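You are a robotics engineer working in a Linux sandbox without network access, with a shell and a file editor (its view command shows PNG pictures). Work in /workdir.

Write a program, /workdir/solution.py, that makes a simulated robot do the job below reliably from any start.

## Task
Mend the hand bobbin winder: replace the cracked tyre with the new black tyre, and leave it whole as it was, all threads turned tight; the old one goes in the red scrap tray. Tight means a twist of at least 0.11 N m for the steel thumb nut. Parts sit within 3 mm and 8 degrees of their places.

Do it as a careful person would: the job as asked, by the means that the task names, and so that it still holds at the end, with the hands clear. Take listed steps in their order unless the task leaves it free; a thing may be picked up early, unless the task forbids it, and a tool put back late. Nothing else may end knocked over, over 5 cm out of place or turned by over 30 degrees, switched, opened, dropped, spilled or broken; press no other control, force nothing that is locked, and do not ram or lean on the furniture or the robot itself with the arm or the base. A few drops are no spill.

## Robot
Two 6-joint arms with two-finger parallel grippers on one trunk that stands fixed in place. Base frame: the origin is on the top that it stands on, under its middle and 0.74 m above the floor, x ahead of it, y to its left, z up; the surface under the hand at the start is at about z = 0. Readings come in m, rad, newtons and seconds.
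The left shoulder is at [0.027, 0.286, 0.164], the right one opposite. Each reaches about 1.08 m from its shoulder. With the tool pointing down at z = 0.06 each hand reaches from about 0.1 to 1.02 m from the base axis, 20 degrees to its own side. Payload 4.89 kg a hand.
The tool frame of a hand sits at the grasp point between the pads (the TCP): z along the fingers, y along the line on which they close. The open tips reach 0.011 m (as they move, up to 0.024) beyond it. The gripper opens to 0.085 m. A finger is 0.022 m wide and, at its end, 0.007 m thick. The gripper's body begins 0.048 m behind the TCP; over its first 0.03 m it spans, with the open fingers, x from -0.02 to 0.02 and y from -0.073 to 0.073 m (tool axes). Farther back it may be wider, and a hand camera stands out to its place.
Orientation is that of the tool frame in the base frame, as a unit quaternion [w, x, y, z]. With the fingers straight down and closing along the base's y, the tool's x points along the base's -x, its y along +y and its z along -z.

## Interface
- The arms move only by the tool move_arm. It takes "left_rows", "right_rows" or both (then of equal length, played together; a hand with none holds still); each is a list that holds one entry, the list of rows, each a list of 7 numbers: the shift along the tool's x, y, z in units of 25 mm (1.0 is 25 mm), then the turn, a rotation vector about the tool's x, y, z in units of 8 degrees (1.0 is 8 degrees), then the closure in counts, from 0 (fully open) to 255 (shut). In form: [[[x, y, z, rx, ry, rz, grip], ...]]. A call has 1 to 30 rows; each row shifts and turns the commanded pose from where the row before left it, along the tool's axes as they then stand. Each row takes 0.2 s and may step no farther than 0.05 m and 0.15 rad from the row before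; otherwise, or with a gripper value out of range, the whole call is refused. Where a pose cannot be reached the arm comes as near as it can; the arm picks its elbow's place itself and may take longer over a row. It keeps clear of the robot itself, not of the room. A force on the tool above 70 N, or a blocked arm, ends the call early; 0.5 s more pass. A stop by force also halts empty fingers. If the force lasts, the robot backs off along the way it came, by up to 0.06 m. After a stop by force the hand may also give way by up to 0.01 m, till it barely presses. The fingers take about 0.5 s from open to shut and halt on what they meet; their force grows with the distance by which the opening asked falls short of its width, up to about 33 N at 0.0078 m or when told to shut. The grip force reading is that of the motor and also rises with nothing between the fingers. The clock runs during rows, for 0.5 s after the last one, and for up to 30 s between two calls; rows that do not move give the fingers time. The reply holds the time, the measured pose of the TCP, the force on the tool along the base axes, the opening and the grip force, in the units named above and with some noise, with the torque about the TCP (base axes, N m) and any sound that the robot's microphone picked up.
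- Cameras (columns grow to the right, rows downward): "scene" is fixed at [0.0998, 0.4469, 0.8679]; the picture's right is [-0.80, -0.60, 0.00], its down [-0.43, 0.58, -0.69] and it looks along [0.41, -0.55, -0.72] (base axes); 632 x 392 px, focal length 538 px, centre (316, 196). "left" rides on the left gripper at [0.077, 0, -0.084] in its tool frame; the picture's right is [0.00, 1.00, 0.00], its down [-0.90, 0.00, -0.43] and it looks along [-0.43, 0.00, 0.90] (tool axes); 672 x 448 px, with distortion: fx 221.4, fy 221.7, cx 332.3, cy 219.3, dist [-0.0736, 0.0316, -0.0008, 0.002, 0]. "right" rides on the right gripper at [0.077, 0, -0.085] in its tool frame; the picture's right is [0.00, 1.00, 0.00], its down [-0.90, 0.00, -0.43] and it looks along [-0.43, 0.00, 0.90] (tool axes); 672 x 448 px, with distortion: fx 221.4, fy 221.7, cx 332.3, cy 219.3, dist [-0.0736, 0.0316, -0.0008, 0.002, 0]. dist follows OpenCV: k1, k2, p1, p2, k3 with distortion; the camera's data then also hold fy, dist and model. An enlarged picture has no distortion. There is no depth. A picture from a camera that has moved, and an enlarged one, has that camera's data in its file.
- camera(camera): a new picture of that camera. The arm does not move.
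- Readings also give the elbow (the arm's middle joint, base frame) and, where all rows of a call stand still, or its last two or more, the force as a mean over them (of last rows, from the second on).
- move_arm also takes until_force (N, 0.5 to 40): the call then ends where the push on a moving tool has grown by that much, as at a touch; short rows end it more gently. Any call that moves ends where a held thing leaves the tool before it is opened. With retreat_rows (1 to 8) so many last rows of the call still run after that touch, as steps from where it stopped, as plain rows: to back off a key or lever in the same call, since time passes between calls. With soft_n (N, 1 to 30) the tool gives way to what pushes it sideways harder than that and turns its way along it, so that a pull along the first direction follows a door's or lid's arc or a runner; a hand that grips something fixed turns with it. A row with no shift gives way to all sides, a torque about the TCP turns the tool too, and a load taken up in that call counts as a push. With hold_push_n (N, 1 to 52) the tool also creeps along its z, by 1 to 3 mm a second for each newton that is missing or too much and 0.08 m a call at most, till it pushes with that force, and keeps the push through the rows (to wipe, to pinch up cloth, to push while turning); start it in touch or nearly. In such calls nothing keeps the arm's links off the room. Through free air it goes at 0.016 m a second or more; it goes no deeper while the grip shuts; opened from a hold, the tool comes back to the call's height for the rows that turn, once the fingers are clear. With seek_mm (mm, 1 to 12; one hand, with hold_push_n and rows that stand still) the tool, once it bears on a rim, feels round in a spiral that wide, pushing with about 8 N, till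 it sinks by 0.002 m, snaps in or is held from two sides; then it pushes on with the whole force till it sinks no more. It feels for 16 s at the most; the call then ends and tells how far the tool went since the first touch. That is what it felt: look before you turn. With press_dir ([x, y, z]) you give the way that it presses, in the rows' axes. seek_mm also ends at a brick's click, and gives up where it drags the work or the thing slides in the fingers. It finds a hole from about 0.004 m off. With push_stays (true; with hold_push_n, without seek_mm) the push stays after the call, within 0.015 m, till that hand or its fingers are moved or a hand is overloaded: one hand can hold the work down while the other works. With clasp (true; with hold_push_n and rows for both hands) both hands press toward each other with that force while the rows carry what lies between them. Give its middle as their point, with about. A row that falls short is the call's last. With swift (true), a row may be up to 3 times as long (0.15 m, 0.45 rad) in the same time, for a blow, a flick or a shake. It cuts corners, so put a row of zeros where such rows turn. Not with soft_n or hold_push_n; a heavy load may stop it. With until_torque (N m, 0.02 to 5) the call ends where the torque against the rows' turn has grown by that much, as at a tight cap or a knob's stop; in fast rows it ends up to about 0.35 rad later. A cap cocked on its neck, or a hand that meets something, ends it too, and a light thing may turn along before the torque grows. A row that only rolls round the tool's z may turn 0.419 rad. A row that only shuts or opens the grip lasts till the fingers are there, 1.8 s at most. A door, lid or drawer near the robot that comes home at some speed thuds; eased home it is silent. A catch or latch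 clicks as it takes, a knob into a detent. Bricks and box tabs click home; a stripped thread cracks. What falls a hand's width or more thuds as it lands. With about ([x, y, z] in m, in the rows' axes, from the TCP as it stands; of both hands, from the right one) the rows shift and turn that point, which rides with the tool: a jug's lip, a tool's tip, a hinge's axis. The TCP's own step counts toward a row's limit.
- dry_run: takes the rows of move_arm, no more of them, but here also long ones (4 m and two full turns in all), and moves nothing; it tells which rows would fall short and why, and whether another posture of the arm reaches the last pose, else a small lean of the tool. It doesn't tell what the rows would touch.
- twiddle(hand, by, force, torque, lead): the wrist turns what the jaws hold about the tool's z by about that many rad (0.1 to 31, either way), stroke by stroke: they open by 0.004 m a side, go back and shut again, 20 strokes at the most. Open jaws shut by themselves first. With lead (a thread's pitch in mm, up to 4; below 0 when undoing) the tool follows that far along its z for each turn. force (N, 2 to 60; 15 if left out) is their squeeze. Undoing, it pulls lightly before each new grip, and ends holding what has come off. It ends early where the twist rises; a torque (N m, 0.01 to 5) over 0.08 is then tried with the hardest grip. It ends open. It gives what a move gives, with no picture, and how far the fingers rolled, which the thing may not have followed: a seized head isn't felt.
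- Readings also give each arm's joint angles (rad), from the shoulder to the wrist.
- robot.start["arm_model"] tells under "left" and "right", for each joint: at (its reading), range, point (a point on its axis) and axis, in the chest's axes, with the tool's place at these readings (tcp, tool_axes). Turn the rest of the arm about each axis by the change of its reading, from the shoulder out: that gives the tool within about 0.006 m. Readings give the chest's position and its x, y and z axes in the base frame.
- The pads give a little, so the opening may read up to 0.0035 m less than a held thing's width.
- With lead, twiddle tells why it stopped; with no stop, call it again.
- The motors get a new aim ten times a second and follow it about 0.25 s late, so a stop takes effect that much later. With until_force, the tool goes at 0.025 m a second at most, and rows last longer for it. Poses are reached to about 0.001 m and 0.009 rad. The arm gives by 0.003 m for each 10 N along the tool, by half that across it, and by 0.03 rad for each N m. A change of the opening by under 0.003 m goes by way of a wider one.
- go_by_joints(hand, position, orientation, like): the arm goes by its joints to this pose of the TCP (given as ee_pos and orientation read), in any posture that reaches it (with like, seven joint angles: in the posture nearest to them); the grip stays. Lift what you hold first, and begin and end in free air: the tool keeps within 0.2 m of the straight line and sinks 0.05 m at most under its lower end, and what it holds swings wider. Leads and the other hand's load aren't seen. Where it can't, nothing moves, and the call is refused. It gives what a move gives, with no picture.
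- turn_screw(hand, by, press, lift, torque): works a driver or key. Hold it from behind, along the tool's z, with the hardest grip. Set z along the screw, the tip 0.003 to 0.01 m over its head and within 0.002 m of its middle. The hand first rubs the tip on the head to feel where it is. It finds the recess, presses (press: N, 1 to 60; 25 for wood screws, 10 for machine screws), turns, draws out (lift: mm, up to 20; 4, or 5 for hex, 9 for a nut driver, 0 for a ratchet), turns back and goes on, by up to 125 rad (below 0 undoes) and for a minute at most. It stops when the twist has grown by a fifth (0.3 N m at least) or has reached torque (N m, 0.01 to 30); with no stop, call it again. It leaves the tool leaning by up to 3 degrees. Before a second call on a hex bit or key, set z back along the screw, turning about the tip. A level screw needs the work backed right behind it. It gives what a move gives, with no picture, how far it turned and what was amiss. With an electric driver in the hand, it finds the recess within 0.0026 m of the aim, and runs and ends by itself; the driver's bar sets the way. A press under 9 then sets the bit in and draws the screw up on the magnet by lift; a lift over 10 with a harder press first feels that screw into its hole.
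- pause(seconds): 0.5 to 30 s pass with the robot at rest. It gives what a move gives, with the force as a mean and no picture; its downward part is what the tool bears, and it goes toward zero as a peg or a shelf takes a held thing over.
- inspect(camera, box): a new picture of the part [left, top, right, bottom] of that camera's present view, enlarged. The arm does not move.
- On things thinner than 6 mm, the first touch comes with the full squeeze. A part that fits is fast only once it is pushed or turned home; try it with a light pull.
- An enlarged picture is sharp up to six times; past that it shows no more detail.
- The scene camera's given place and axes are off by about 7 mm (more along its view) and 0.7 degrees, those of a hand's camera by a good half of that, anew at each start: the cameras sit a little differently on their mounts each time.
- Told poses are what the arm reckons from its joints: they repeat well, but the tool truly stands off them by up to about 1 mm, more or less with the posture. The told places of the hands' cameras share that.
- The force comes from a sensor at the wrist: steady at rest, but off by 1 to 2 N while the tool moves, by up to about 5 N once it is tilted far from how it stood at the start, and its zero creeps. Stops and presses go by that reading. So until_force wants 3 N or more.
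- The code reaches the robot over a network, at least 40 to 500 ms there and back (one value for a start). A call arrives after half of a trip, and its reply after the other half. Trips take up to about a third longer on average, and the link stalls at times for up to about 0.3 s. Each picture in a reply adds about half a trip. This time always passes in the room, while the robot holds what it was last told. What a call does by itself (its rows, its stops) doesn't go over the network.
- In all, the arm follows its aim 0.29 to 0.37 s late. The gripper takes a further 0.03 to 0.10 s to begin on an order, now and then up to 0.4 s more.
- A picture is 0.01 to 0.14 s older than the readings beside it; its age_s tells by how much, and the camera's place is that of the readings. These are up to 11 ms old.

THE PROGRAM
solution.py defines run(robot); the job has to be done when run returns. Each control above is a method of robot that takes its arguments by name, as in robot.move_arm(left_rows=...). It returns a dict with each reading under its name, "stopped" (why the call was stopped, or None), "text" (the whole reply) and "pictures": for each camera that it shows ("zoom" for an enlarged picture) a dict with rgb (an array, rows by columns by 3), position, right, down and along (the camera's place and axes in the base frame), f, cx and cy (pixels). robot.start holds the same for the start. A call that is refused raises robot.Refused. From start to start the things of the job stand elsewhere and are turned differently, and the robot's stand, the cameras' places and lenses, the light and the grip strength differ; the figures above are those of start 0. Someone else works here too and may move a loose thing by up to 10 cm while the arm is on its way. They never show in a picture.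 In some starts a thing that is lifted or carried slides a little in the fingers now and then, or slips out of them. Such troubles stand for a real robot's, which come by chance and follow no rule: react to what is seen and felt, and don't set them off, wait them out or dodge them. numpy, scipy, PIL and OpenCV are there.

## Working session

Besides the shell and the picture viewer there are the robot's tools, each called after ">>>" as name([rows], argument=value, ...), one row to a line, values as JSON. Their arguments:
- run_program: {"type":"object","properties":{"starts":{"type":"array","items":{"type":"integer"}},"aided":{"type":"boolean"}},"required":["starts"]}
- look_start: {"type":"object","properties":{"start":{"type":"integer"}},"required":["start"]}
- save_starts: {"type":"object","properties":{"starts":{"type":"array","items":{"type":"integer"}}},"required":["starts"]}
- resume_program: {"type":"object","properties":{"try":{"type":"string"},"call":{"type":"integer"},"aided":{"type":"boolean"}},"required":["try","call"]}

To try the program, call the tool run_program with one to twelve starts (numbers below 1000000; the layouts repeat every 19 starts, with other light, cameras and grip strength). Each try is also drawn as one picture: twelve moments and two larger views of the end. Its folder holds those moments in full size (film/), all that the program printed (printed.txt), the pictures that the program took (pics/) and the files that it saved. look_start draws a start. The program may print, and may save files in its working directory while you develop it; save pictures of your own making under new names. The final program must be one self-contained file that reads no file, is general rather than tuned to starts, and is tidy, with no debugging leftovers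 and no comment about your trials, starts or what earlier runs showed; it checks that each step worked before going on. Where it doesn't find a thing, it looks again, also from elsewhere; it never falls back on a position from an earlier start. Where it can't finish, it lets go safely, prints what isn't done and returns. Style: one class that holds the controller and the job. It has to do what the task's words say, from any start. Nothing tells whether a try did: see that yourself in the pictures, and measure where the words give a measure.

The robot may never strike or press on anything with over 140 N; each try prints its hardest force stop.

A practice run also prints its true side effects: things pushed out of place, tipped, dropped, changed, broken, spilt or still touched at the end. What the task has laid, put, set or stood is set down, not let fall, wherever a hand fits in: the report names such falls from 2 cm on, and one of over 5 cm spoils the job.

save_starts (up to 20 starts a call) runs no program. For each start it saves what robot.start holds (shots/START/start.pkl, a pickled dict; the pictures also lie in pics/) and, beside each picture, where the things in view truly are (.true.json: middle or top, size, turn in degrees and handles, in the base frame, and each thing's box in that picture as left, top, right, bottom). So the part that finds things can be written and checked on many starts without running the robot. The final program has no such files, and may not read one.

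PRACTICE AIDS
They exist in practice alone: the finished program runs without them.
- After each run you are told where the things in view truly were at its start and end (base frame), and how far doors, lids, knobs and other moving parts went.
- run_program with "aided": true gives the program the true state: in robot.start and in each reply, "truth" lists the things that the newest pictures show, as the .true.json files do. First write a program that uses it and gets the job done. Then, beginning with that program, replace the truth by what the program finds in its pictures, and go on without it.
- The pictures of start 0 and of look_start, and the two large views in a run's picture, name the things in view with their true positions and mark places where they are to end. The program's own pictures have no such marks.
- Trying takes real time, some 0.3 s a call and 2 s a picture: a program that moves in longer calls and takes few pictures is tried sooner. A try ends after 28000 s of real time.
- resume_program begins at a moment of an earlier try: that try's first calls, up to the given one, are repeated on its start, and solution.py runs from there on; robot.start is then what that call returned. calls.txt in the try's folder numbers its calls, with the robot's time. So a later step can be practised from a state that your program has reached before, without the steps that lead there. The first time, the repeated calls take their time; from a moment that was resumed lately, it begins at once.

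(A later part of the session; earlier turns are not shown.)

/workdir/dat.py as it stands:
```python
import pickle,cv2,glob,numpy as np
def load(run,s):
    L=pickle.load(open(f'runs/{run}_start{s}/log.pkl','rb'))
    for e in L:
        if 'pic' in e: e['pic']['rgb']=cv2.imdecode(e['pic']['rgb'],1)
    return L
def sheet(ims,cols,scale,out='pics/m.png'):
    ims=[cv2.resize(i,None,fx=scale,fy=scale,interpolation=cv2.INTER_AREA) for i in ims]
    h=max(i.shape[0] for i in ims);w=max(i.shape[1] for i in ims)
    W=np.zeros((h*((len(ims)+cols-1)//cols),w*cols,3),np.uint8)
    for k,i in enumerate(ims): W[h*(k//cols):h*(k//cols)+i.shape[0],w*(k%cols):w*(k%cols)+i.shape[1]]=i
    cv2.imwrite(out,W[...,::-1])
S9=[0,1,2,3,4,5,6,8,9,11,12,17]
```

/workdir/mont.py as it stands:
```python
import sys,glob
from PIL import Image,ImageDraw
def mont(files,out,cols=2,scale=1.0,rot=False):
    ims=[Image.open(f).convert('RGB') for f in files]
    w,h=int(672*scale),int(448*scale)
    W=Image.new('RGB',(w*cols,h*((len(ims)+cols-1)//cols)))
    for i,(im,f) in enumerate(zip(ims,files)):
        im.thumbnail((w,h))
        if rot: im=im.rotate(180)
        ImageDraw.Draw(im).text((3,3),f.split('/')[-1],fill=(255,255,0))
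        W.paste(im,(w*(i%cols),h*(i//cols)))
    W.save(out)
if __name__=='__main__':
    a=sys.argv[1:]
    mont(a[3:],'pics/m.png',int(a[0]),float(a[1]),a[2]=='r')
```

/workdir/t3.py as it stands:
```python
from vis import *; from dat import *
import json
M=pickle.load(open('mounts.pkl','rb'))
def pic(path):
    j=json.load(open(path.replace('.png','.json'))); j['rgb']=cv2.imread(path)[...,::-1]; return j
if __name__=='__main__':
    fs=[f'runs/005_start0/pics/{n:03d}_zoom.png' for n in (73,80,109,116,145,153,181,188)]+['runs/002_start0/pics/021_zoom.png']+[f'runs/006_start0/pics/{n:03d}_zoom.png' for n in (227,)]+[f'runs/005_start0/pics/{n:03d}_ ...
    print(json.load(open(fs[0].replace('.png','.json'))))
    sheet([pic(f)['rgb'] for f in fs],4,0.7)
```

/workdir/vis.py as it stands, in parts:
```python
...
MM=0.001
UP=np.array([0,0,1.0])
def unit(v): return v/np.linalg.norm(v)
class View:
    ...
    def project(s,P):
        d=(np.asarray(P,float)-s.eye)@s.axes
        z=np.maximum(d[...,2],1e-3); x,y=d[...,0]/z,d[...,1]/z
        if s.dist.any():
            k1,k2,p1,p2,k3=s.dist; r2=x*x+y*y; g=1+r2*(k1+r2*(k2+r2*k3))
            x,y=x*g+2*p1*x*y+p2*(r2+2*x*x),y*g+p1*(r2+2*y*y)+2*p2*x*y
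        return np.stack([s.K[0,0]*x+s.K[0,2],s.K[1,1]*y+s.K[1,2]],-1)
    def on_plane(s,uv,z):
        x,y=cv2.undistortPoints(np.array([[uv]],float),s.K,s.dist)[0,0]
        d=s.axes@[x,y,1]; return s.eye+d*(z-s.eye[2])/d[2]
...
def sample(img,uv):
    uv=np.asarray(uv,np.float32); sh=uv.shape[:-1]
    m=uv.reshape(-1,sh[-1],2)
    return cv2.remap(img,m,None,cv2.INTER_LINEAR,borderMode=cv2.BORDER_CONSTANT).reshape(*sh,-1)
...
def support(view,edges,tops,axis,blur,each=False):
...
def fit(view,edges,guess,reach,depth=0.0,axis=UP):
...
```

View /workdir/pics/m.png

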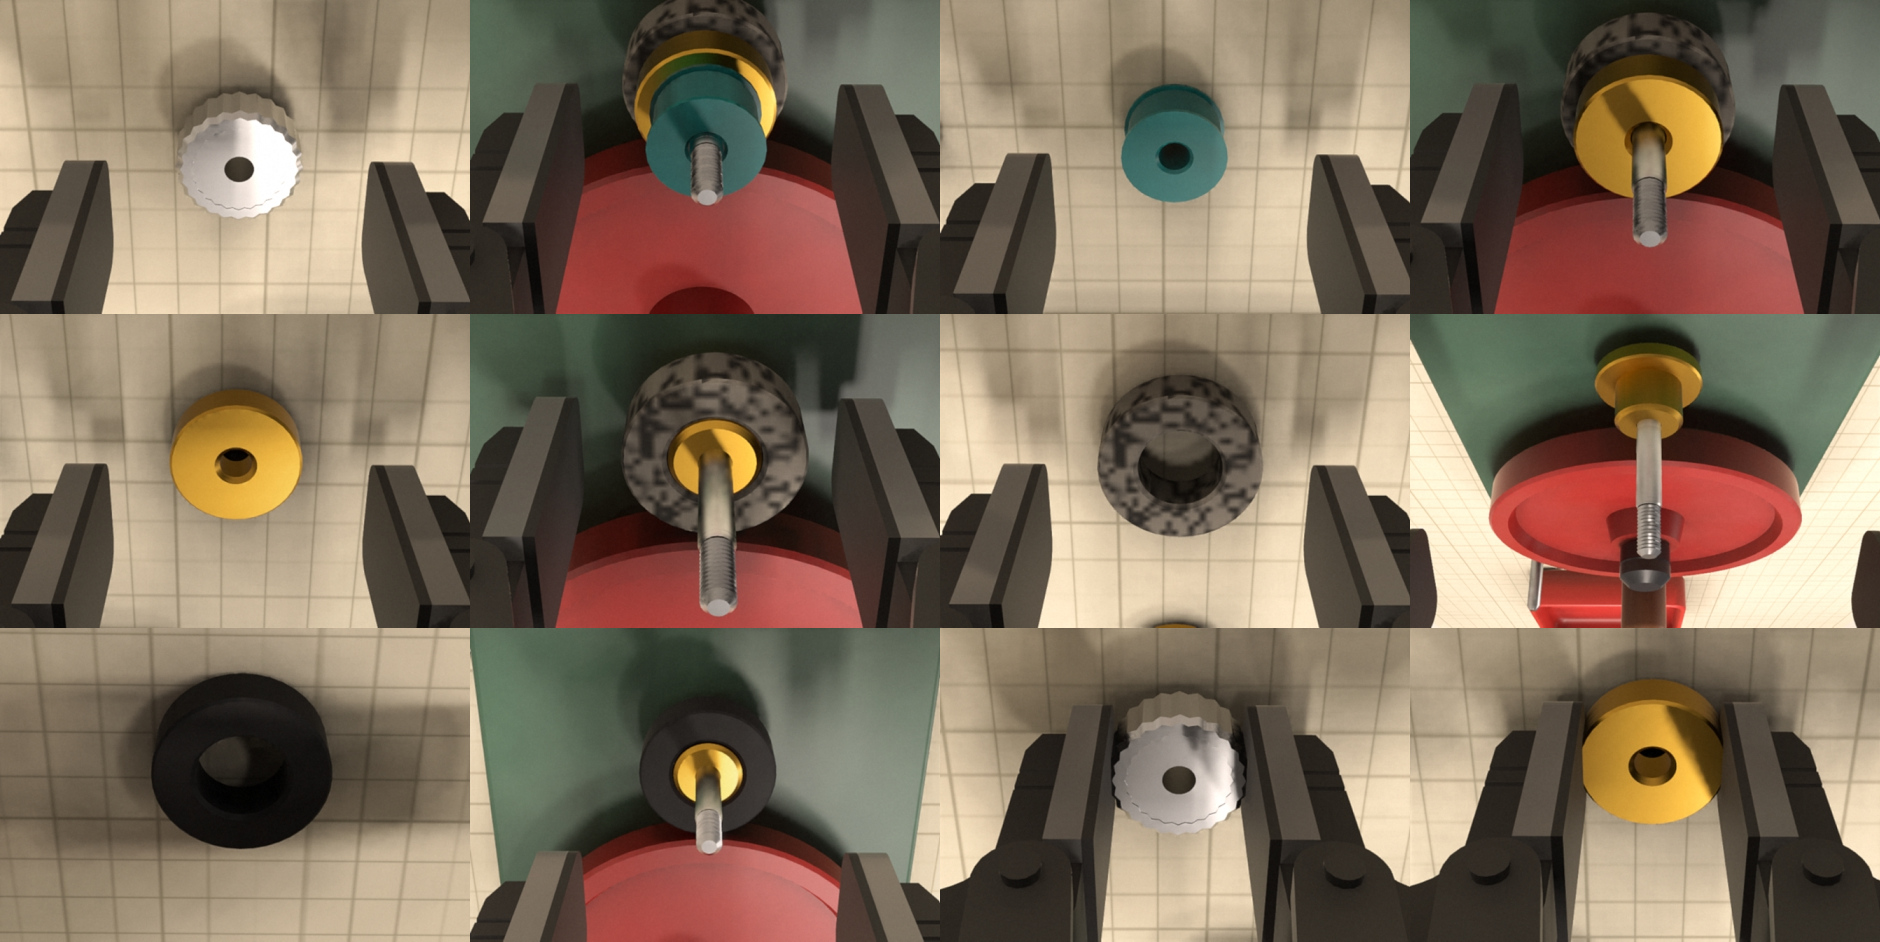

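```bash
cd /workdir && cat > t4.py <<'E'
from t3 import *
def P5(n): return f'runs/005_start0/pics/{n:03d}_zoom.png'
cases=[('nut',P5(73),0.023,[(2.75,0,0,360,1)],(238,170)),
('bobbin',P5(109),0.0205,[(10.1,0,90,270,1),(3.6,0,0,360,1)],(234,158)),
('flange',P5(145),0.017,[(12.3,0,90,270,1),(4.1,0,0,360,1)],(237,150)),
('old',P5(181),0.019,[(15.3,0,90,270,1),(8,0,0,360,1)],(240,155)),
('new','runs/002_start0/pics/021_zoom.png',0.019,[(15.8,0,90,270,1),(15.8,10,-90,90,1)],(242,148)),
('bobbinS',P5(80),0.0655,[(10.1,0,90,270,1),(3.6,0,-90,90,1)],(237,150)),
('flangeS',P5(116),0.054,[(12.3,0,90,270,1),(4.1,0,-90,90,1)],(238,142)),
('oldS',P5(153),0.0455,[(15.3,0,90,270,1),(7,0,-130,130,1)],(245,145)),
('newS','runs/006_start0/pics/227_zoom.png',0.0455,[(15.8,0,90,270,1),(7,0,-130,130,1)],(238,147)),
]
ims=[]
for name,f,z,model,uv in cases:
    v=View(pic(f),M[0]); g=v.on_plane(np.array(uv)/0.7,z)
    top,sc=fit(v,model,g,0.003)
    print(name,np.round(top,4),round(sc,2))
    # rectify on the top plane, camera toward the top of the picture
    a=v.eye-top; elev=np.degrees(np.arctan2(np.hypot(*a[:2]),a[2])); a[2]=0; a=unit(a); b=np.cross(UP,a)
    g=np.arange(-240,240)*0.1*MM
    G=top+g[None,:,None]*b-g[:,None,None]*a
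    im=sample(v.rgb,v.project(G)); im=(255*(im/255.)**0.7).astype(np.uint8)
    for k in range(-20,21):
        L=8 if k%5==0 else 3
        cv2.line(im,(240+k*10,240-L),(240+k*10,240+L),(0,255,0),1); cv2.line(im,(240-L,240+k*10),(240+L,240+k*10),(0,255,0),1)
    cv2.putText(im,f'{name} {elev:.0f}',(5,20),0,0.7,(255,0,0),2)
    ims.append(im)
    for lo,hi in ((100,260),(-80,80)):
        rs=np.arange(1.5,17.5,0.05); s=np.array([support(v,[(r,0,lo,hi,1)],top,UP,1.0)[0] for r in rs])
        print('  arc',lo,[(round(rs[i],2),round(float(s[i]),2)) for i in range(1,len(rs)-1) if s[i]>s[i-1] and s[i]>=s[i+1] and s[i]>0.12])
sheet(ims,3,1.2)
E
python3 t4.py | sed 's/np.float64//g'
```

```text
nut [ 0.4292 -0.1486  0.023 ] 0.88
  arc 100 [((2.7), 0.86), ((8.6), 0.18), ((8.9), 0.17), ((9.15), 0.15), ((10.95), 0.37), ((11.65), 0.12)]
  arc -80 [((2.75), 0.85), ((10.8), 0.26), ((12.35), 0.24), ((16.3), 0.14)]
bobbin [ 0.3704 -0.149   0.0205] 0.66
  arc 100 [((1.6), 0.13), ((2.7), 0.69), ((3.65), 0.63), ((10.05), 0.73)]
  arc -80 [((3.25), 0.67), ((10.1), 0.51), ((14.4), 0.18), ((15.25), 0.13)]
flange [ 0.3098 -0.1485  0.017 ] 0.7
  arc 100 [((2.5), 0.44), ((4.05), 0.73), ((12.35), 0.65)]
  arc -80 [((3.6), 0.42), ((4.1), 0.82), ((12.4), 0.55), ((13.15), 0.58), ((16.2), 0.19), ((16.4), 0.17), ((16.55), 0.17), ((16.7), 0.17), ((16.95), 0.17), ((17.1), 0.16)]
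old [ 0.3096 -0.2087  0.019 ] 0.34
  arc 100 [((2.4), 0.17), ((7.5), 0.55), ((8.85), 0.15), ((10.45), 0.12), ((10.65), 0.12), ((15.45), 0.56)]
  arc -80 [((1.6), 0.22), ((8.55), 0.21), ((9.6), 0.13), ((13.1), 0.13), ((16.25), 0.34), ((17.1), 0.15)]
new [ 0.3551 -0.2634  0.019 ] 0.56
  arc 100 [((2.35), 0.23), ((8.05), 0.61), ((9.3), 0.24), ((15.75), 0.84)]
  arc -80 [((8.1), 0.32), ((8.65), 0.19), ((14.85), 0.26), ((15.6), 0.41)]
bobbinS [ 0.3725 -0.0361  0.0655] 0.63
  arc 100 [((3.65), 0.2), ((10.1), 0.5)]
  arc -80 [((1.6), 0.46), ((2.25), 0.54), ((2.85), 0.4), ((3.55), 0.65), ((10.0), 0.5), ((10.4), 0.23), ((14.95), 0.13), ((15.3), 0.13), ((15.85), 0.17), ((16.45), 0.13)]
flangeS [ 0.3725 -0.0363  0.054 ] 0.66
  arc 100 [((4.1), 0.22), ((12.35), 0.58)]
  arc -80 [((1.9), 0.34), ((2.5), 0.3), ((2.9), 0.42), ((4.1), 0.73), ((12.3), 0.68), ((13.05), 0.59), ((16.7), 0.18)]
oldS [ 0.3724 -0.0357  0.0455] 0.66
  arc 100 [((6.95), 0.5), ((8.6), 0.28), ((15.2), 0.47)]
  arc -80 [((2.05), 0.27), ((2.95), 0.44), ((6.95), 0.75), ((8.5), 0.59), ((9.05), 0.48), ((9.7), 0.14), ((9.8), 0.14), ((15.45), 0.16), ((16.35), 0.38), ((17.3), 0.13)]
newS [ 0.3725 -0.0364  0.0455] 0.41
  arc 100 [((7.35), 0.44), ((7.95), 0.3), ((9.0), 0.53), ((15.65), 0.59)]
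  arc -80 [((2.55), 0.33), ((6.55), 0.5), ((7.9), 0.83), ((8.85), 0.58), ((15.2), 0.48), ((15.85), 0.36)]
```

View /workdir/pics/m.png

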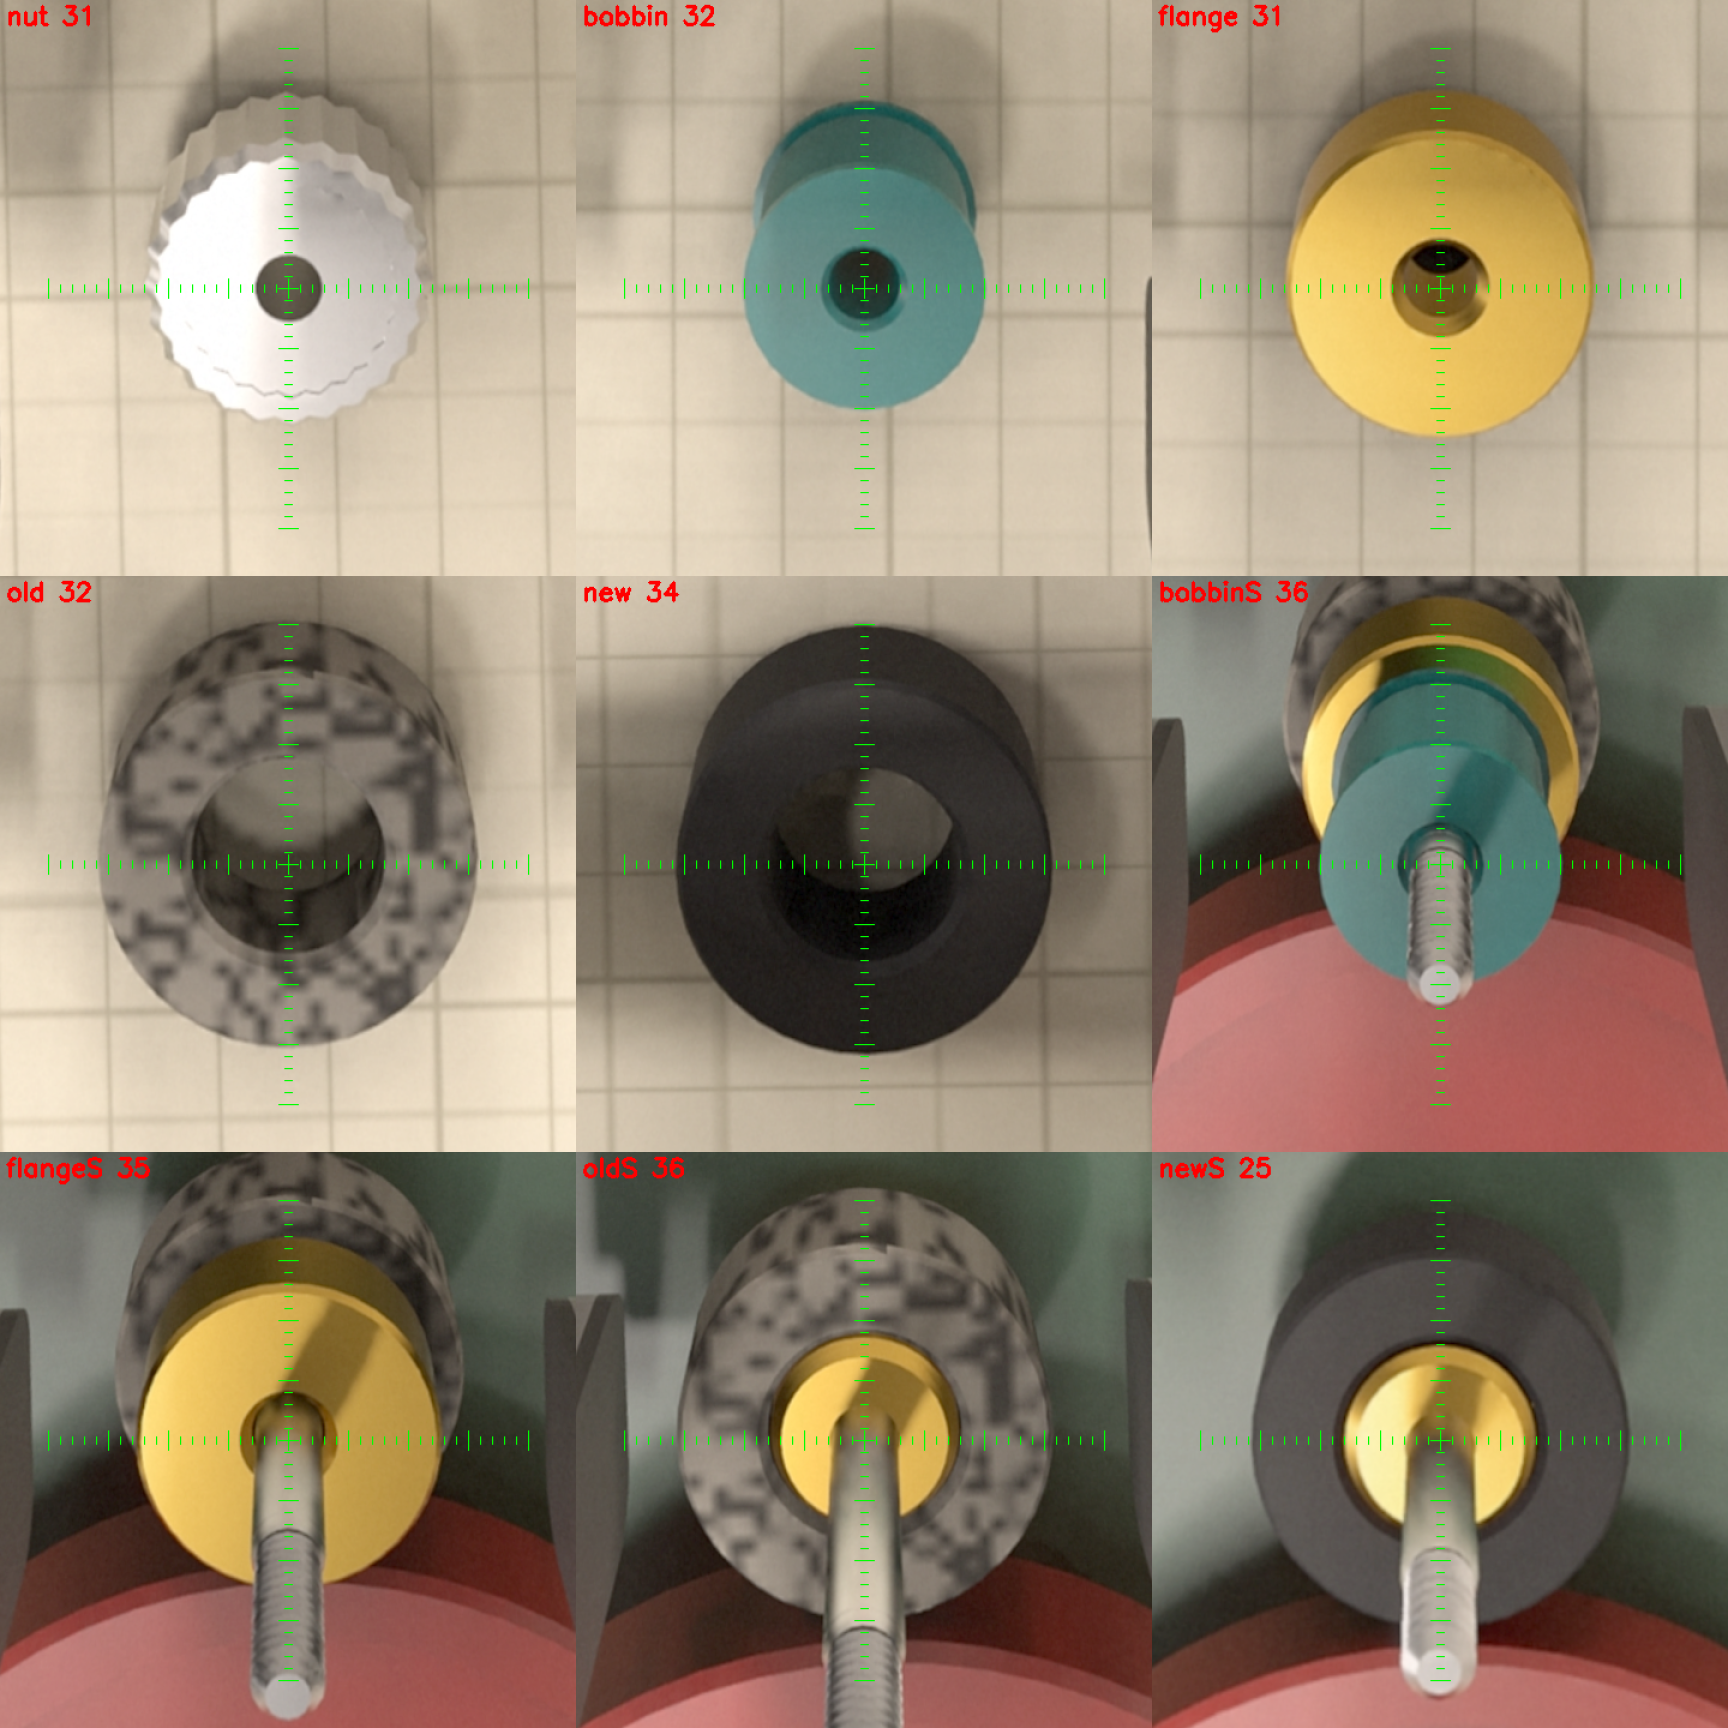

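```bash
cd /workdir && cat > t5.py <<'E'
from vis import *; from dat import *
ims=[]
for s in S9:
    L=load('009',s); ims.append(L[0]['pic']['rgb'][:330,40:640])
sheet(ims,3,1.0)
E
python3 t5.py
```

```text
(no output)
```

View /workdir/pics/m.png

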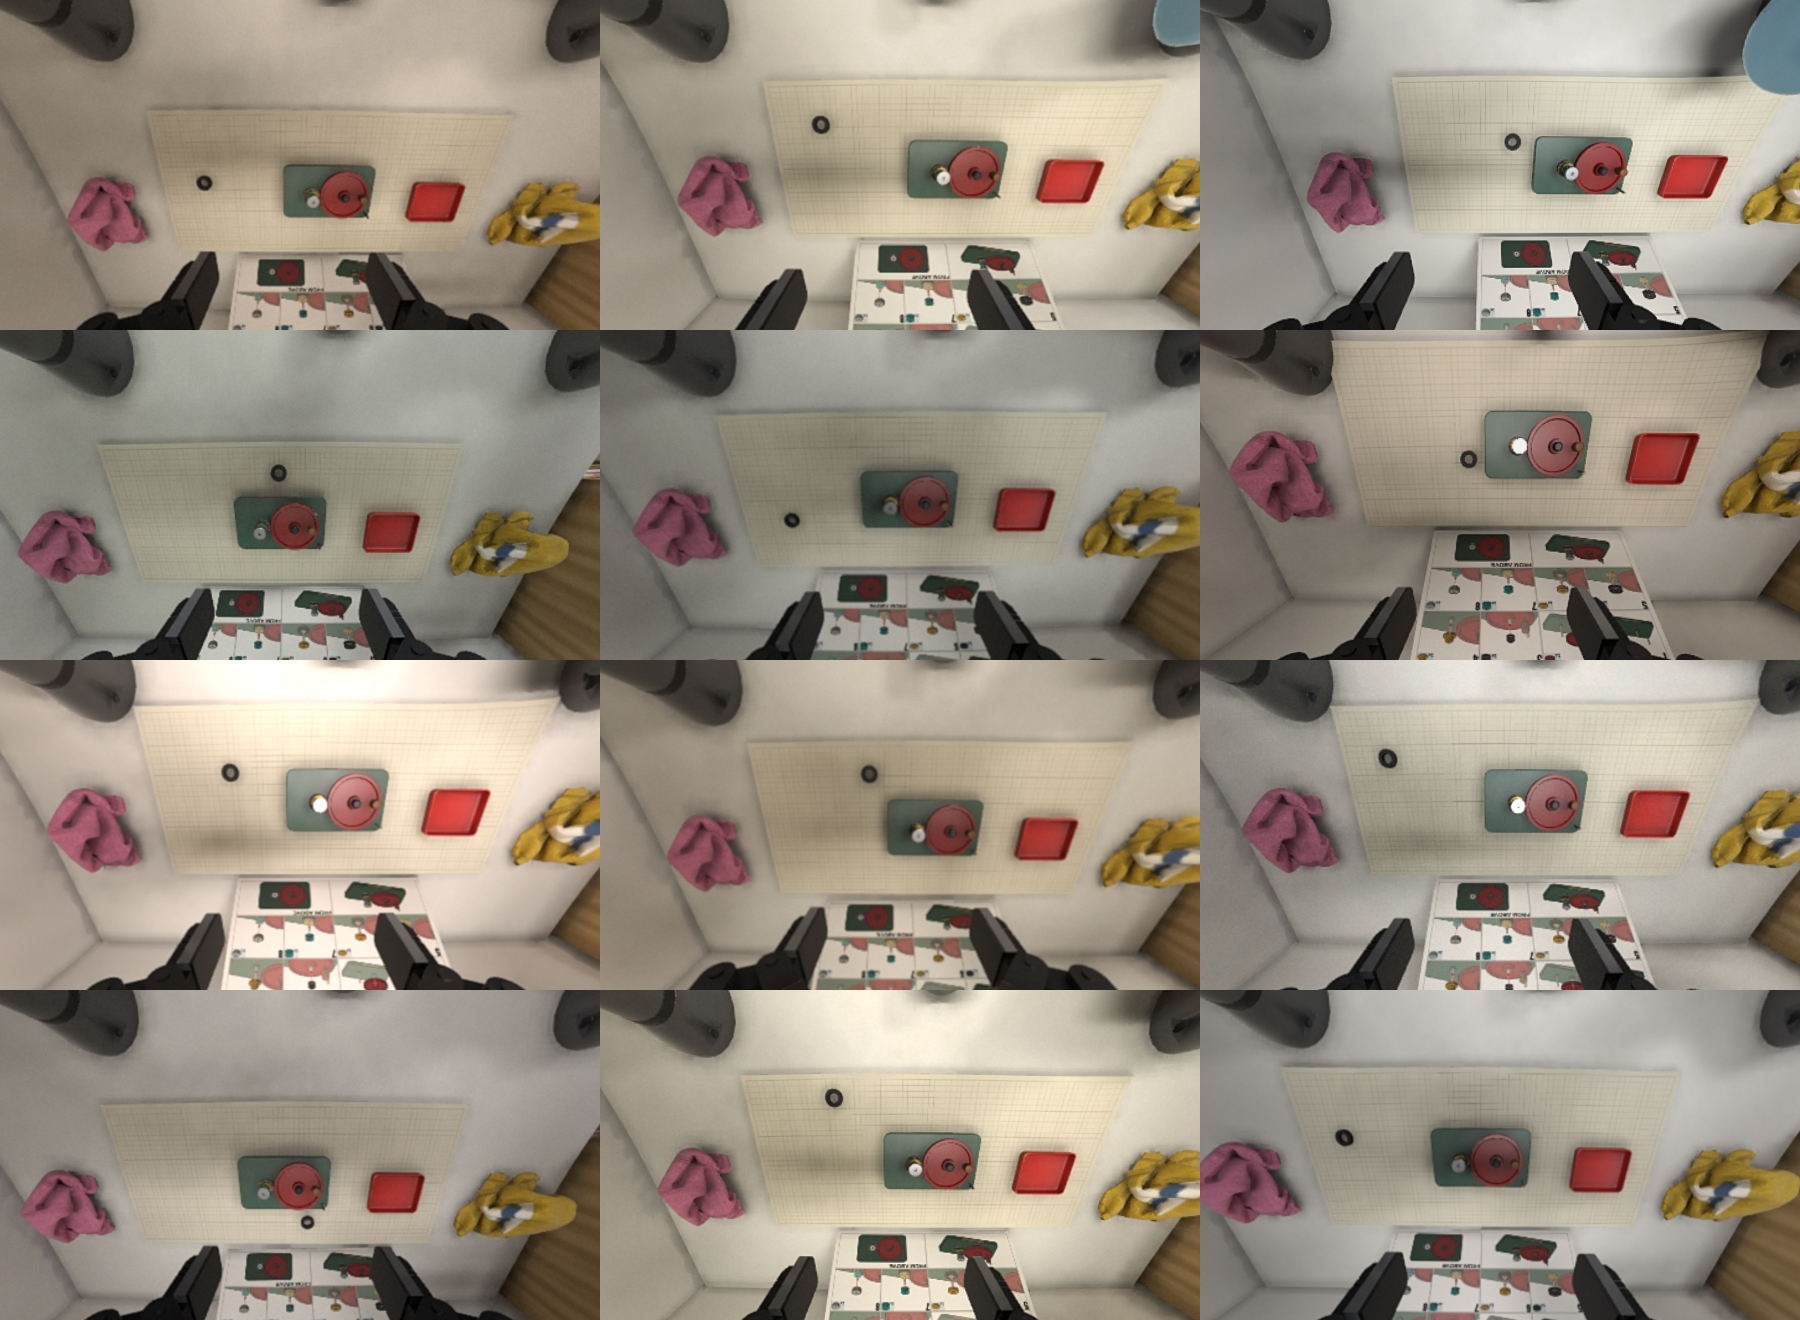

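```bash
cd /workdir && python3 - <<'E'
import json,glob,pickle
from dat import *
seen={}
for s in range(19):
    for f in glob.glob(f'shots/{s}/pics/*.true.json'):
        j=json.load(open(f)); j=j if isinstance(j,list) else j.get('things',j)
        for t in j: seen.setdefault(t['name'],{})[s]={k:v for k,v in t.items() if k not in('name','box')}
for n,d in seen.items():
    k=sorted(d)[0]; print(n,len(d),k,d[k])
print([(s,d['centre'][:2]) for s,d in sorted(seen['black tyre'].items())])
L=load('009',3)
print([(t['name'],t.get('centre') or t.get('top'),t.get('size')) for t in L[0]['truth']][:30])
E
python3 mont.py 3 0.9 n shots/3/pics/000_left.png shots/11/pics/000_left.png shots/2/pics/000_left.png runs/009_start3/film/*05*.png runs/009_start2/film/*05*.png 2>&1 | tail -1; ls runs/009_start3 runs/009_start3/film
```

```text
drive wheel 19 0 {'centre': [0.373, 0.03, 0.054], 'size': [0.1, 0.1, 0.038], 'yaw': -90.0, 'tilt': 0, 'foot_top_z': [0.035, 0.073]}
black tyre 19 0 {'centre': [0.356, -0.264, 0.014], 'size': [0.032, 0.031, 0.01], 'yaw': -54.0, 'tilt': 0, 'foot_top_z': [0.009, 0.019]}
brass flange 19 0 {'centre': [0.373, -0.036, 0.05], 'size': [0.026, 0.025, 0.008], 'yaw': -90.0, 'tilt': 0, 'foot_top_z': [0.046, 0.054]}
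teal bobbin 19 0 {'centre': [0.373, -0.036, 0.059], 'size': [0.02, 0.02, 0.012], 'yaw': -90.0, 'tilt': 0, 'foot_top_z': [0.054, 0.065]}
axle cap 19 0 {'centre': [0.373, 0.03, 0.058], 'size': [0.016, 0.016, 0.013], 'yaw': -90.0, 'tilt': 0, 'foot_top_z': [0.052, 0.065]}
steel thumb nut 19 0 {'centre': [0.373, -0.036, 0.073], 'size': [0.024, 0.024, 0.014], 'yaw': -90.0, 'tilt': 0, 'foot_top_z': [0.066, 0.08]}
cracked tyre 19 0 {'centre': [0.373, -0.037, 0.04], 'size': [0.032, 0.031, 0.01], 'yaw': -90.0, 'tilt': 0, 'foot_top_z': [0.035, 0.045]}
scrap 19 0 {'top': [0.393, 0.24, 0.013], 'size': [0.104, 0.084], 'yaw': -90.0}
hand winder leaflet 19 0 {'centre': [0.641, 0.0, 0.133], 'size': [0.42, 0.193, 0.265], 'yaw': -90.0, 'tilt': 0, 'foot_top_z': [0.0, 0.265]}
red scrap tray 19 0 {'centre': [0.393, 0.24, 0.02], 'size': [0.11, 0.09, 0.022], 'yaw': -90.0, 'tilt': 0, 'foot_top_z': [0.009, 0.031]}
pink baby t-shirt 16 0 {'centre': [0.427, -0.497, 0.033], 'corners': [[0.364, -0.43, 0.009], [0.348, -0.52, 0.014], [0.501, -0.541, 0.013], [0.495, -0.427, 0.007]], 'top_z': 0.103, 'own_corners': [[0.461, -0.473, 0.007], [0.477, -0.539, 0.002], [0.463, -0.559, 0.001], [0.359, -0.442, 0.001]], 'lies_open': 0.21, 'neck': [0.447, -0.535, 0.041]}
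hand winder base 18 0 {'centre': [0.373, 0.0, 0.043], 'size': [0.19, 0.115, 0.068], 'yaw': -90.0, 'tilt': 0, 'foot_top_z': [0.009, 0.077]}
cream project board 13 0 {'centre': [0.373, 0.0, 0.005], 'size': [0.72, 0.32, 0.009], 'yaw': -90.0, 'tilt': 0, 'foot_top_z': [0.0, 0.009]}
yellow baby t-shirt 11 1 {'centre': [0.376, 0.554, 0.032], 'corners': [[0.306, 0.612, 0.007], [0.3, 0.506, 0.008], [0.458, 0.48, 0.018], [0.45, 0.611, 0.019]], 'top_z': 0.104, 'own_corners': [[0.429, 0.588, 0.002], [0.393, 0.563, 0.002], [0.301, 0.603, 0.006], [0.422, 0.464, 0.001]], 'lies_open': 0.24, 'neck': [0.3, 0.506, 0.008]}
winder pulley 1 17 {'centre': [0.323, -0.136, 0.038], 'size': [0.026, 0.025, 0.014], 'yaw': -90.0, 'tilt': 0, 'foot_top_z': [0.031, 0.046]}
[(0, [0.356, -0.264]), (1, [0.238, -0.21]), (2, [0.277, -0.038]), (3, [0.27, -0.102]), (4, [0.365, -0.3]), (5, [0.246, -0.126]), (6, [0.221, -0.2]), (7, [0.472, -0.142]), (8, [0.22, -0.129]), (9, [0.195, -0.272]), (10, [0.362, -0.041]), (11, [0.47, -0.047]), (12, [0.204, -0.187]), (13, [0.307, -0.204]), (14, [0.272, -0.221]), (15, [0.246, -0.224]), (16, [0.265, -0.23]), (17, [0.283, -0.371]), (18, [0.385, -0.225])]
[('drive wheel', [0.373, -0.07, 0.054], [0.1, 0.1, 0.038]), ('black tyre', [0.27, -0.102, 0.014], [0.032, 0.031, 0.01]), ('brass flange', [0.373, -0.136, 0.05], [0.026, 0.025, 0.008]), ('teal bobbin', [0.373, -0.136, 0.059], [0.02, 0.02, 0.012]), ('axle cap', [0.373, -0.07, 0.058], [0.016, 0.016, 0.013]), ('steel thumb nut', [0.373, -0.136, 0.073], [0.024, 0.024, 0.014]), ('cracked tyre', [0.373, -0.136, 0.04], [0.032, 0.031, 0.01]), ('scrap', [0.393, 0.14, 0.013], [0.104, 0.084]), ('red scrap tray', [0.393, 0.14, 0.02], [0.11, 0.09, 0.022]), ('hand winder leaflet', [0.641, -0.1, 0.133], [0.42, 0.193, 0.265]), ('hand winder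 base', [0.373, -0.1, 0.043], [0.19, 0.115, 0.068]), ('cream project board', [0.373, -0.1, 0.005], [0.72, 0.32, 0.009]), ('yellow baby t-shirt', [0.426, 0.405, 0.032], None)]
runs/009_start3:
calls.txt
film
film.png
log.pkl
pics
printed.txt
solution.py

runs/009_start3/film:
00_0s.png
01_5s.png
02_5s.png
03_13s.png
04_19s.png
05_19s.png
06_28s.png
07_28s.png
08_35s.png
09_41s.png
10_41s.png
11_43s.png
```

View /workdir/pics/m.png

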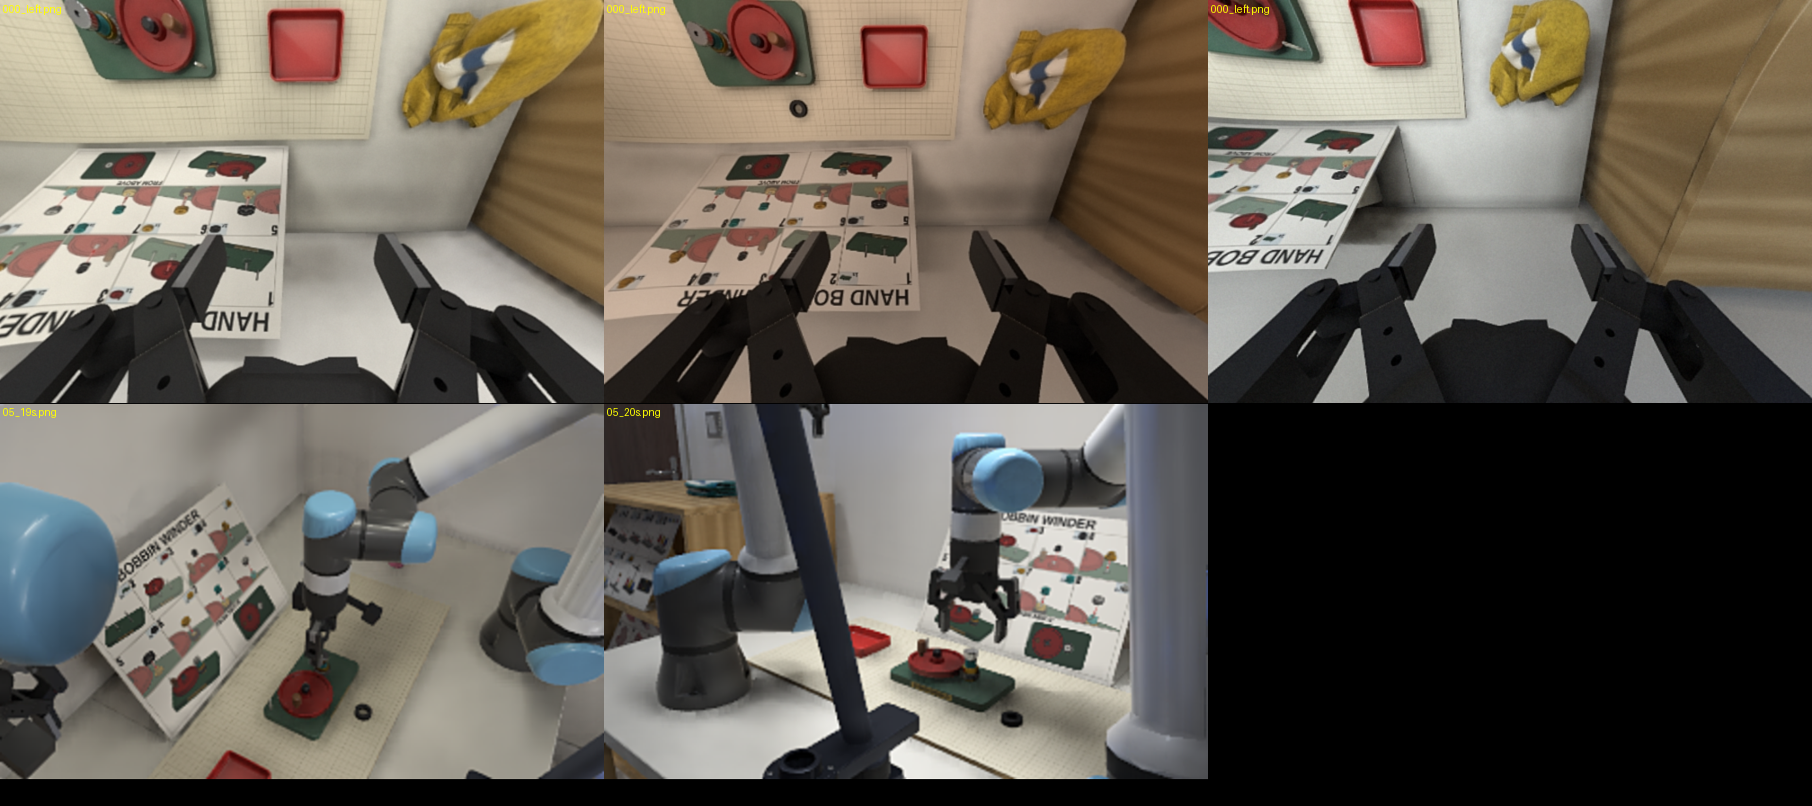

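```bash
cd /workdir && cat > t6.py <<'E'
from vis import *; from dat import *
CELL=0.002
xs,ys=np.arange(0,0.8,CELL),np.arange(-0.8,0.8,CELL)
ims=[]
for s in S9:
    L=load('009',s); v=View(L[0]['pic']); T={t['name']:t for t in L[0]['truth']}
    G=np.stack([*np.meshgrid(xs,ys,indexing='ij'),np.full((len(xs),len(ys)),0.04)],-1)
    ch=np.log(sample(v.rgb,v.project(G)).astype(np.float32)+12)
    white=np.median(np.log(v.rgb.reshape(-1,3)+12.),0)
    c=ch-white
    red=((c[...,0]-c[...,1]>0.4)&(c[...,2]-c[...,1]<0.2)).astype(np.uint8)
    red=cv2.morphologyEx(red,cv2.MORPH_CLOSE,np.ones((3,3),np.uint8))
    out=[]
    for k in cv2.findContours(red,cv2.RETR_EXTERNAL,cv2.CHAIN_APPROX_SIMPLE)[0]:
        h=cv2.convexHull(k); (cy,cx),(a,b),ang=cv2.minAreaRect(h)
        if min(a,b)*CELL>0.05: out.append((round(cx*CELL,3),round(cy*CELL-0.8,3),round(min(a,b)*2),round(max(a,b)*2),round(cv2.contourArea(h)/a/b,2),round(cv2.contourArea(k)/cv2.contourArea(h),2)))
    def at(n):
        p=T[n]['centre']; i,j=int(p[0]/CELL),int((p[1]+0.8)/CELL); m=np.median(c[i-15:i+15,j-15:j+15].reshape(-1,3),0); return np.round([m[0]-m[1],m[2]-m[1]],2)
    print(s,T['drive wheel']['centre'][:2],out,at('drive wheel'),at('red scrap tray'),at('pink baby t-shirt'))
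    G[...,2]=0.009
    ch=np.log(sample(v.rgb,v.project(G)).astype(np.float32)+12)
    w=np.array(T['drive wheel']['centre']); d=np.linalg.norm(G[...,:2]-w[:2],axis=-1)
    ref=np.median(ch[(d>0.12)&(d<0.16)],0); c=cv2.GaussianBlur(ch-ref,(0,0),1)
    chroma=np.linalg.norm(c-c.mean(2,keepdims=True),axis=2)
    ims.append(np.dstack([np.clip(chroma*2500,0,255),np.clip(-c.mean(2)*300,0,255),red*255]).astype(np.uint8)[:330,100:700])
sheet(ims,3,1.0)
E
python3 t6.py
```

```text
Traceback (most recent call last):
  File "/workdir/t6.py", line 19, in <module>
    print(s,T['drive wheel']['centre'][:2],out,at('drive wheel'),at('red scrap tray'),at('pink baby t-shirt'))
                                                                                      ~~^^^^^^^^^^^^^^^^^^^^^
  File "/workdir/t6.py", line 18, in at
    p=T[n]['centre']; i,j=int(p[0]/CELL),int((p[1]+0.8)/CELL); m=np.median(c[i-15:i+15,j-15:j+15].reshape(-1,3),0); return np.round([m[0]-m[1],m[2]-m[1]],2)
      ~^^^
KeyError: 'pink baby t-shirt'
```

View /workdir/pics/m.png

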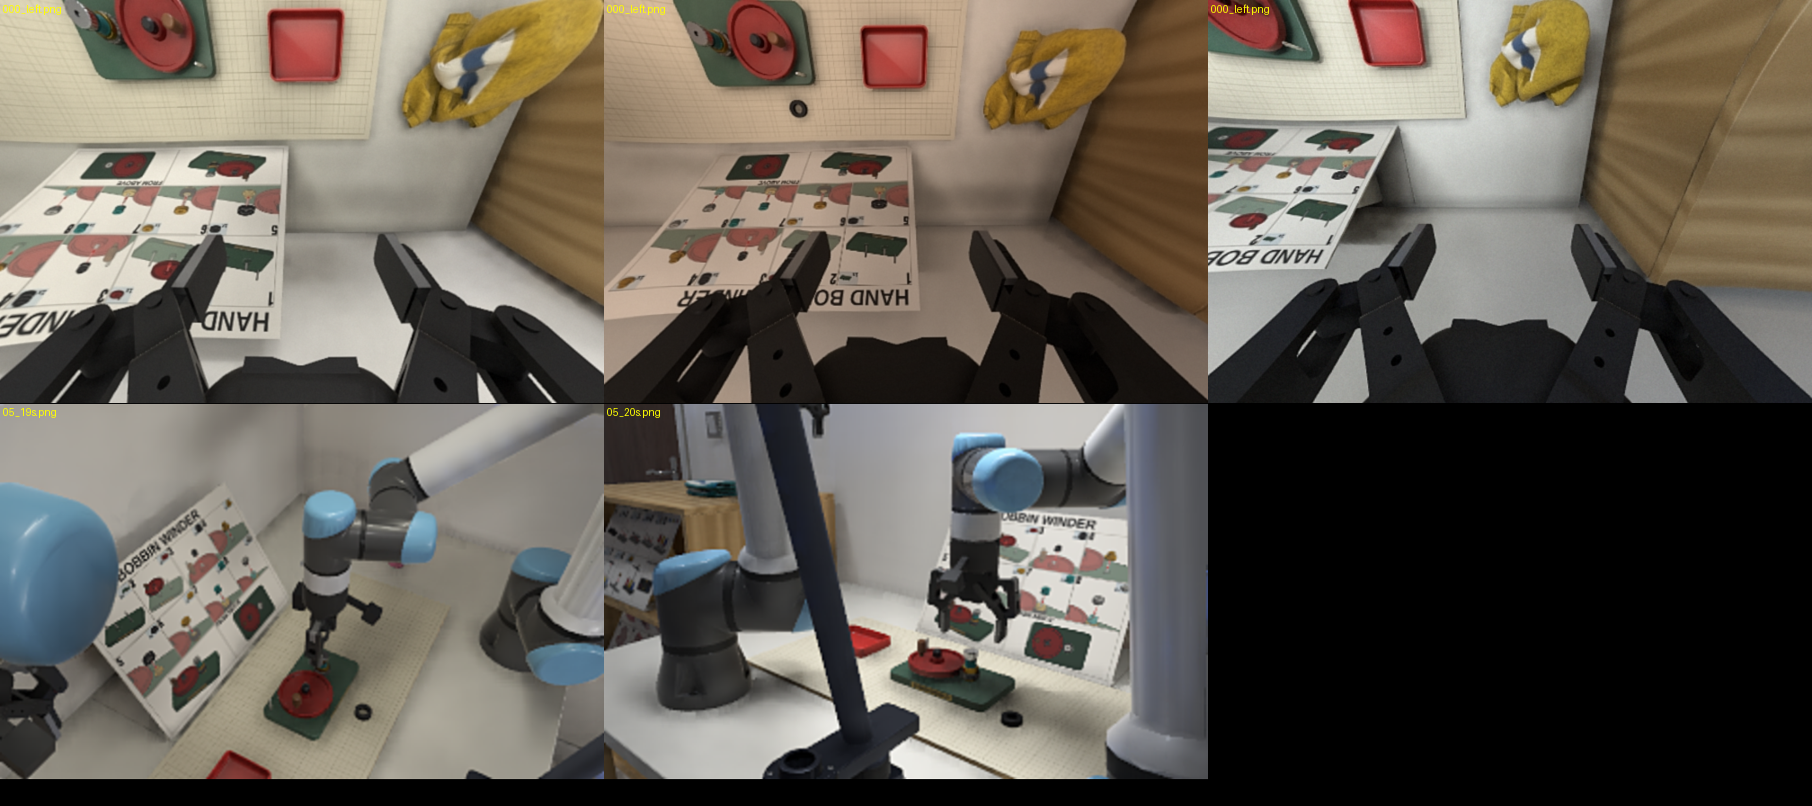

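```bash
cd /workdir && sed -i "s/,at('pink baby t-shirt'))/)/; s/^sheet(ims,3,1.0)/sheet(ims,3,0.7)/" t6.py && python3 t6.py
```

```text
0 [0.373, 0.03] [(0.566, -0.09, 52, 64, 0.79, 0.98), (0.385, 0.218, 86, 108, 0.98, 1.0), (0.371, 0.025, 94, 94, 0.82, 0.97)] [0.69 0.04] [0.9  0.01]
1 [0.323, 0.08] [(0.527, -0.037, 54, 62, 0.79, 0.98), (0.427, -0.452, 58, 142, 0.77, 0.22), (0.342, 0.277, 88, 114, 0.98, 1.0), (0.326, 0.079, 96, 102, 0.8, 0.95)] [0.61 0.03] [0.92 0.  ]
2 [0.323, 0.13] [(0.411, -0.395, 78, 142, 0.79, 0.26), (0.333, 0.318, 86, 116, 0.98, 0.99), (0.317, 0.128, 98, 100, 0.79, 0.95)] [0.71 0.02] [ 0.92 -0.02]
3 [0.373, -0.07] [(0.571, -0.19, 52, 62, 0.82, 0.99), (0.388, 0.123, 88, 106, 0.98, 1.0), (0.376, -0.076, 96, 98, 0.8, 0.98)] [0.61 0.03] [0.89 0.03]
4 [0.323, -0.02] [(0.525, -0.132, 52, 58, 0.81, 0.98), (0.339, 0.18, 86, 108, 0.98, 1.0), (0.335, -0.019, 75, 95, 0.84, 0.73)] [0.54 0.06] [0.8  0.04]
5 [0.223, 0.03] [(0.324, -0.518, 56, 61, 0.72, 0.56), (0.243, 0.228, 86, 112, 0.99, 1.0)] [0.3  0.05] [0.84 0.03]
6 [0.273, 0.03] [(0.463, -0.079, 51, 52, 0.81, 0.98), (0.284, 0.228, 84, 112, 0.98, 0.99), (0.276, 0.042, 71, 92, 0.83, 0.46)] [0.4  0.05] [0.89 0.01]
8 [0.323, 0.03] [(0.523, -0.116, 52, 55, 0.8, 0.97), (0.339, 0.222, 82, 108, 0.98, 1.0), (0.33, 0.033, 82, 93, 0.8, 0.86)] [0.55 0.06] [0.82 0.03]
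9 [0.273, 0.03] [(0.468, -0.087, 52, 54, 0.79, 0.97), (0.289, 0.226, 86, 112, 0.98, 1.0), (0.282, 0.039, 71, 92, 0.84, 0.48)] [0.39 0.06] [0.88 0.02]
11 [0.373, -0.07] [(0.581, -0.122, 52, 66, 0.8, 0.98), (0.389, 0.132, 86, 108, 0.99, 1.0), (0.375, -0.07, 96, 98, 0.8, 0.98)] [0.62 0.05] [0.89 0.01]
12 [0.323, 0.03] [(0.525, -0.088, 52, 58, 0.82, 0.99), (0.345, 0.222, 86, 112, 0.98, 0.99), (0.334, 0.029, 88, 95, 0.8, 0.84)] [0.49 0.06] [0.88 0.02]
17 [0.323, -0.07] [(0.522, -0.191, 51, 64, 0.8, 0.96), (0.338, 0.133, 88, 110, 0.98, 0.99), (0.332, -0.075, 77, 99, 0.82, 0.65)] [0.53 0.04] [0.8  0.03]
```

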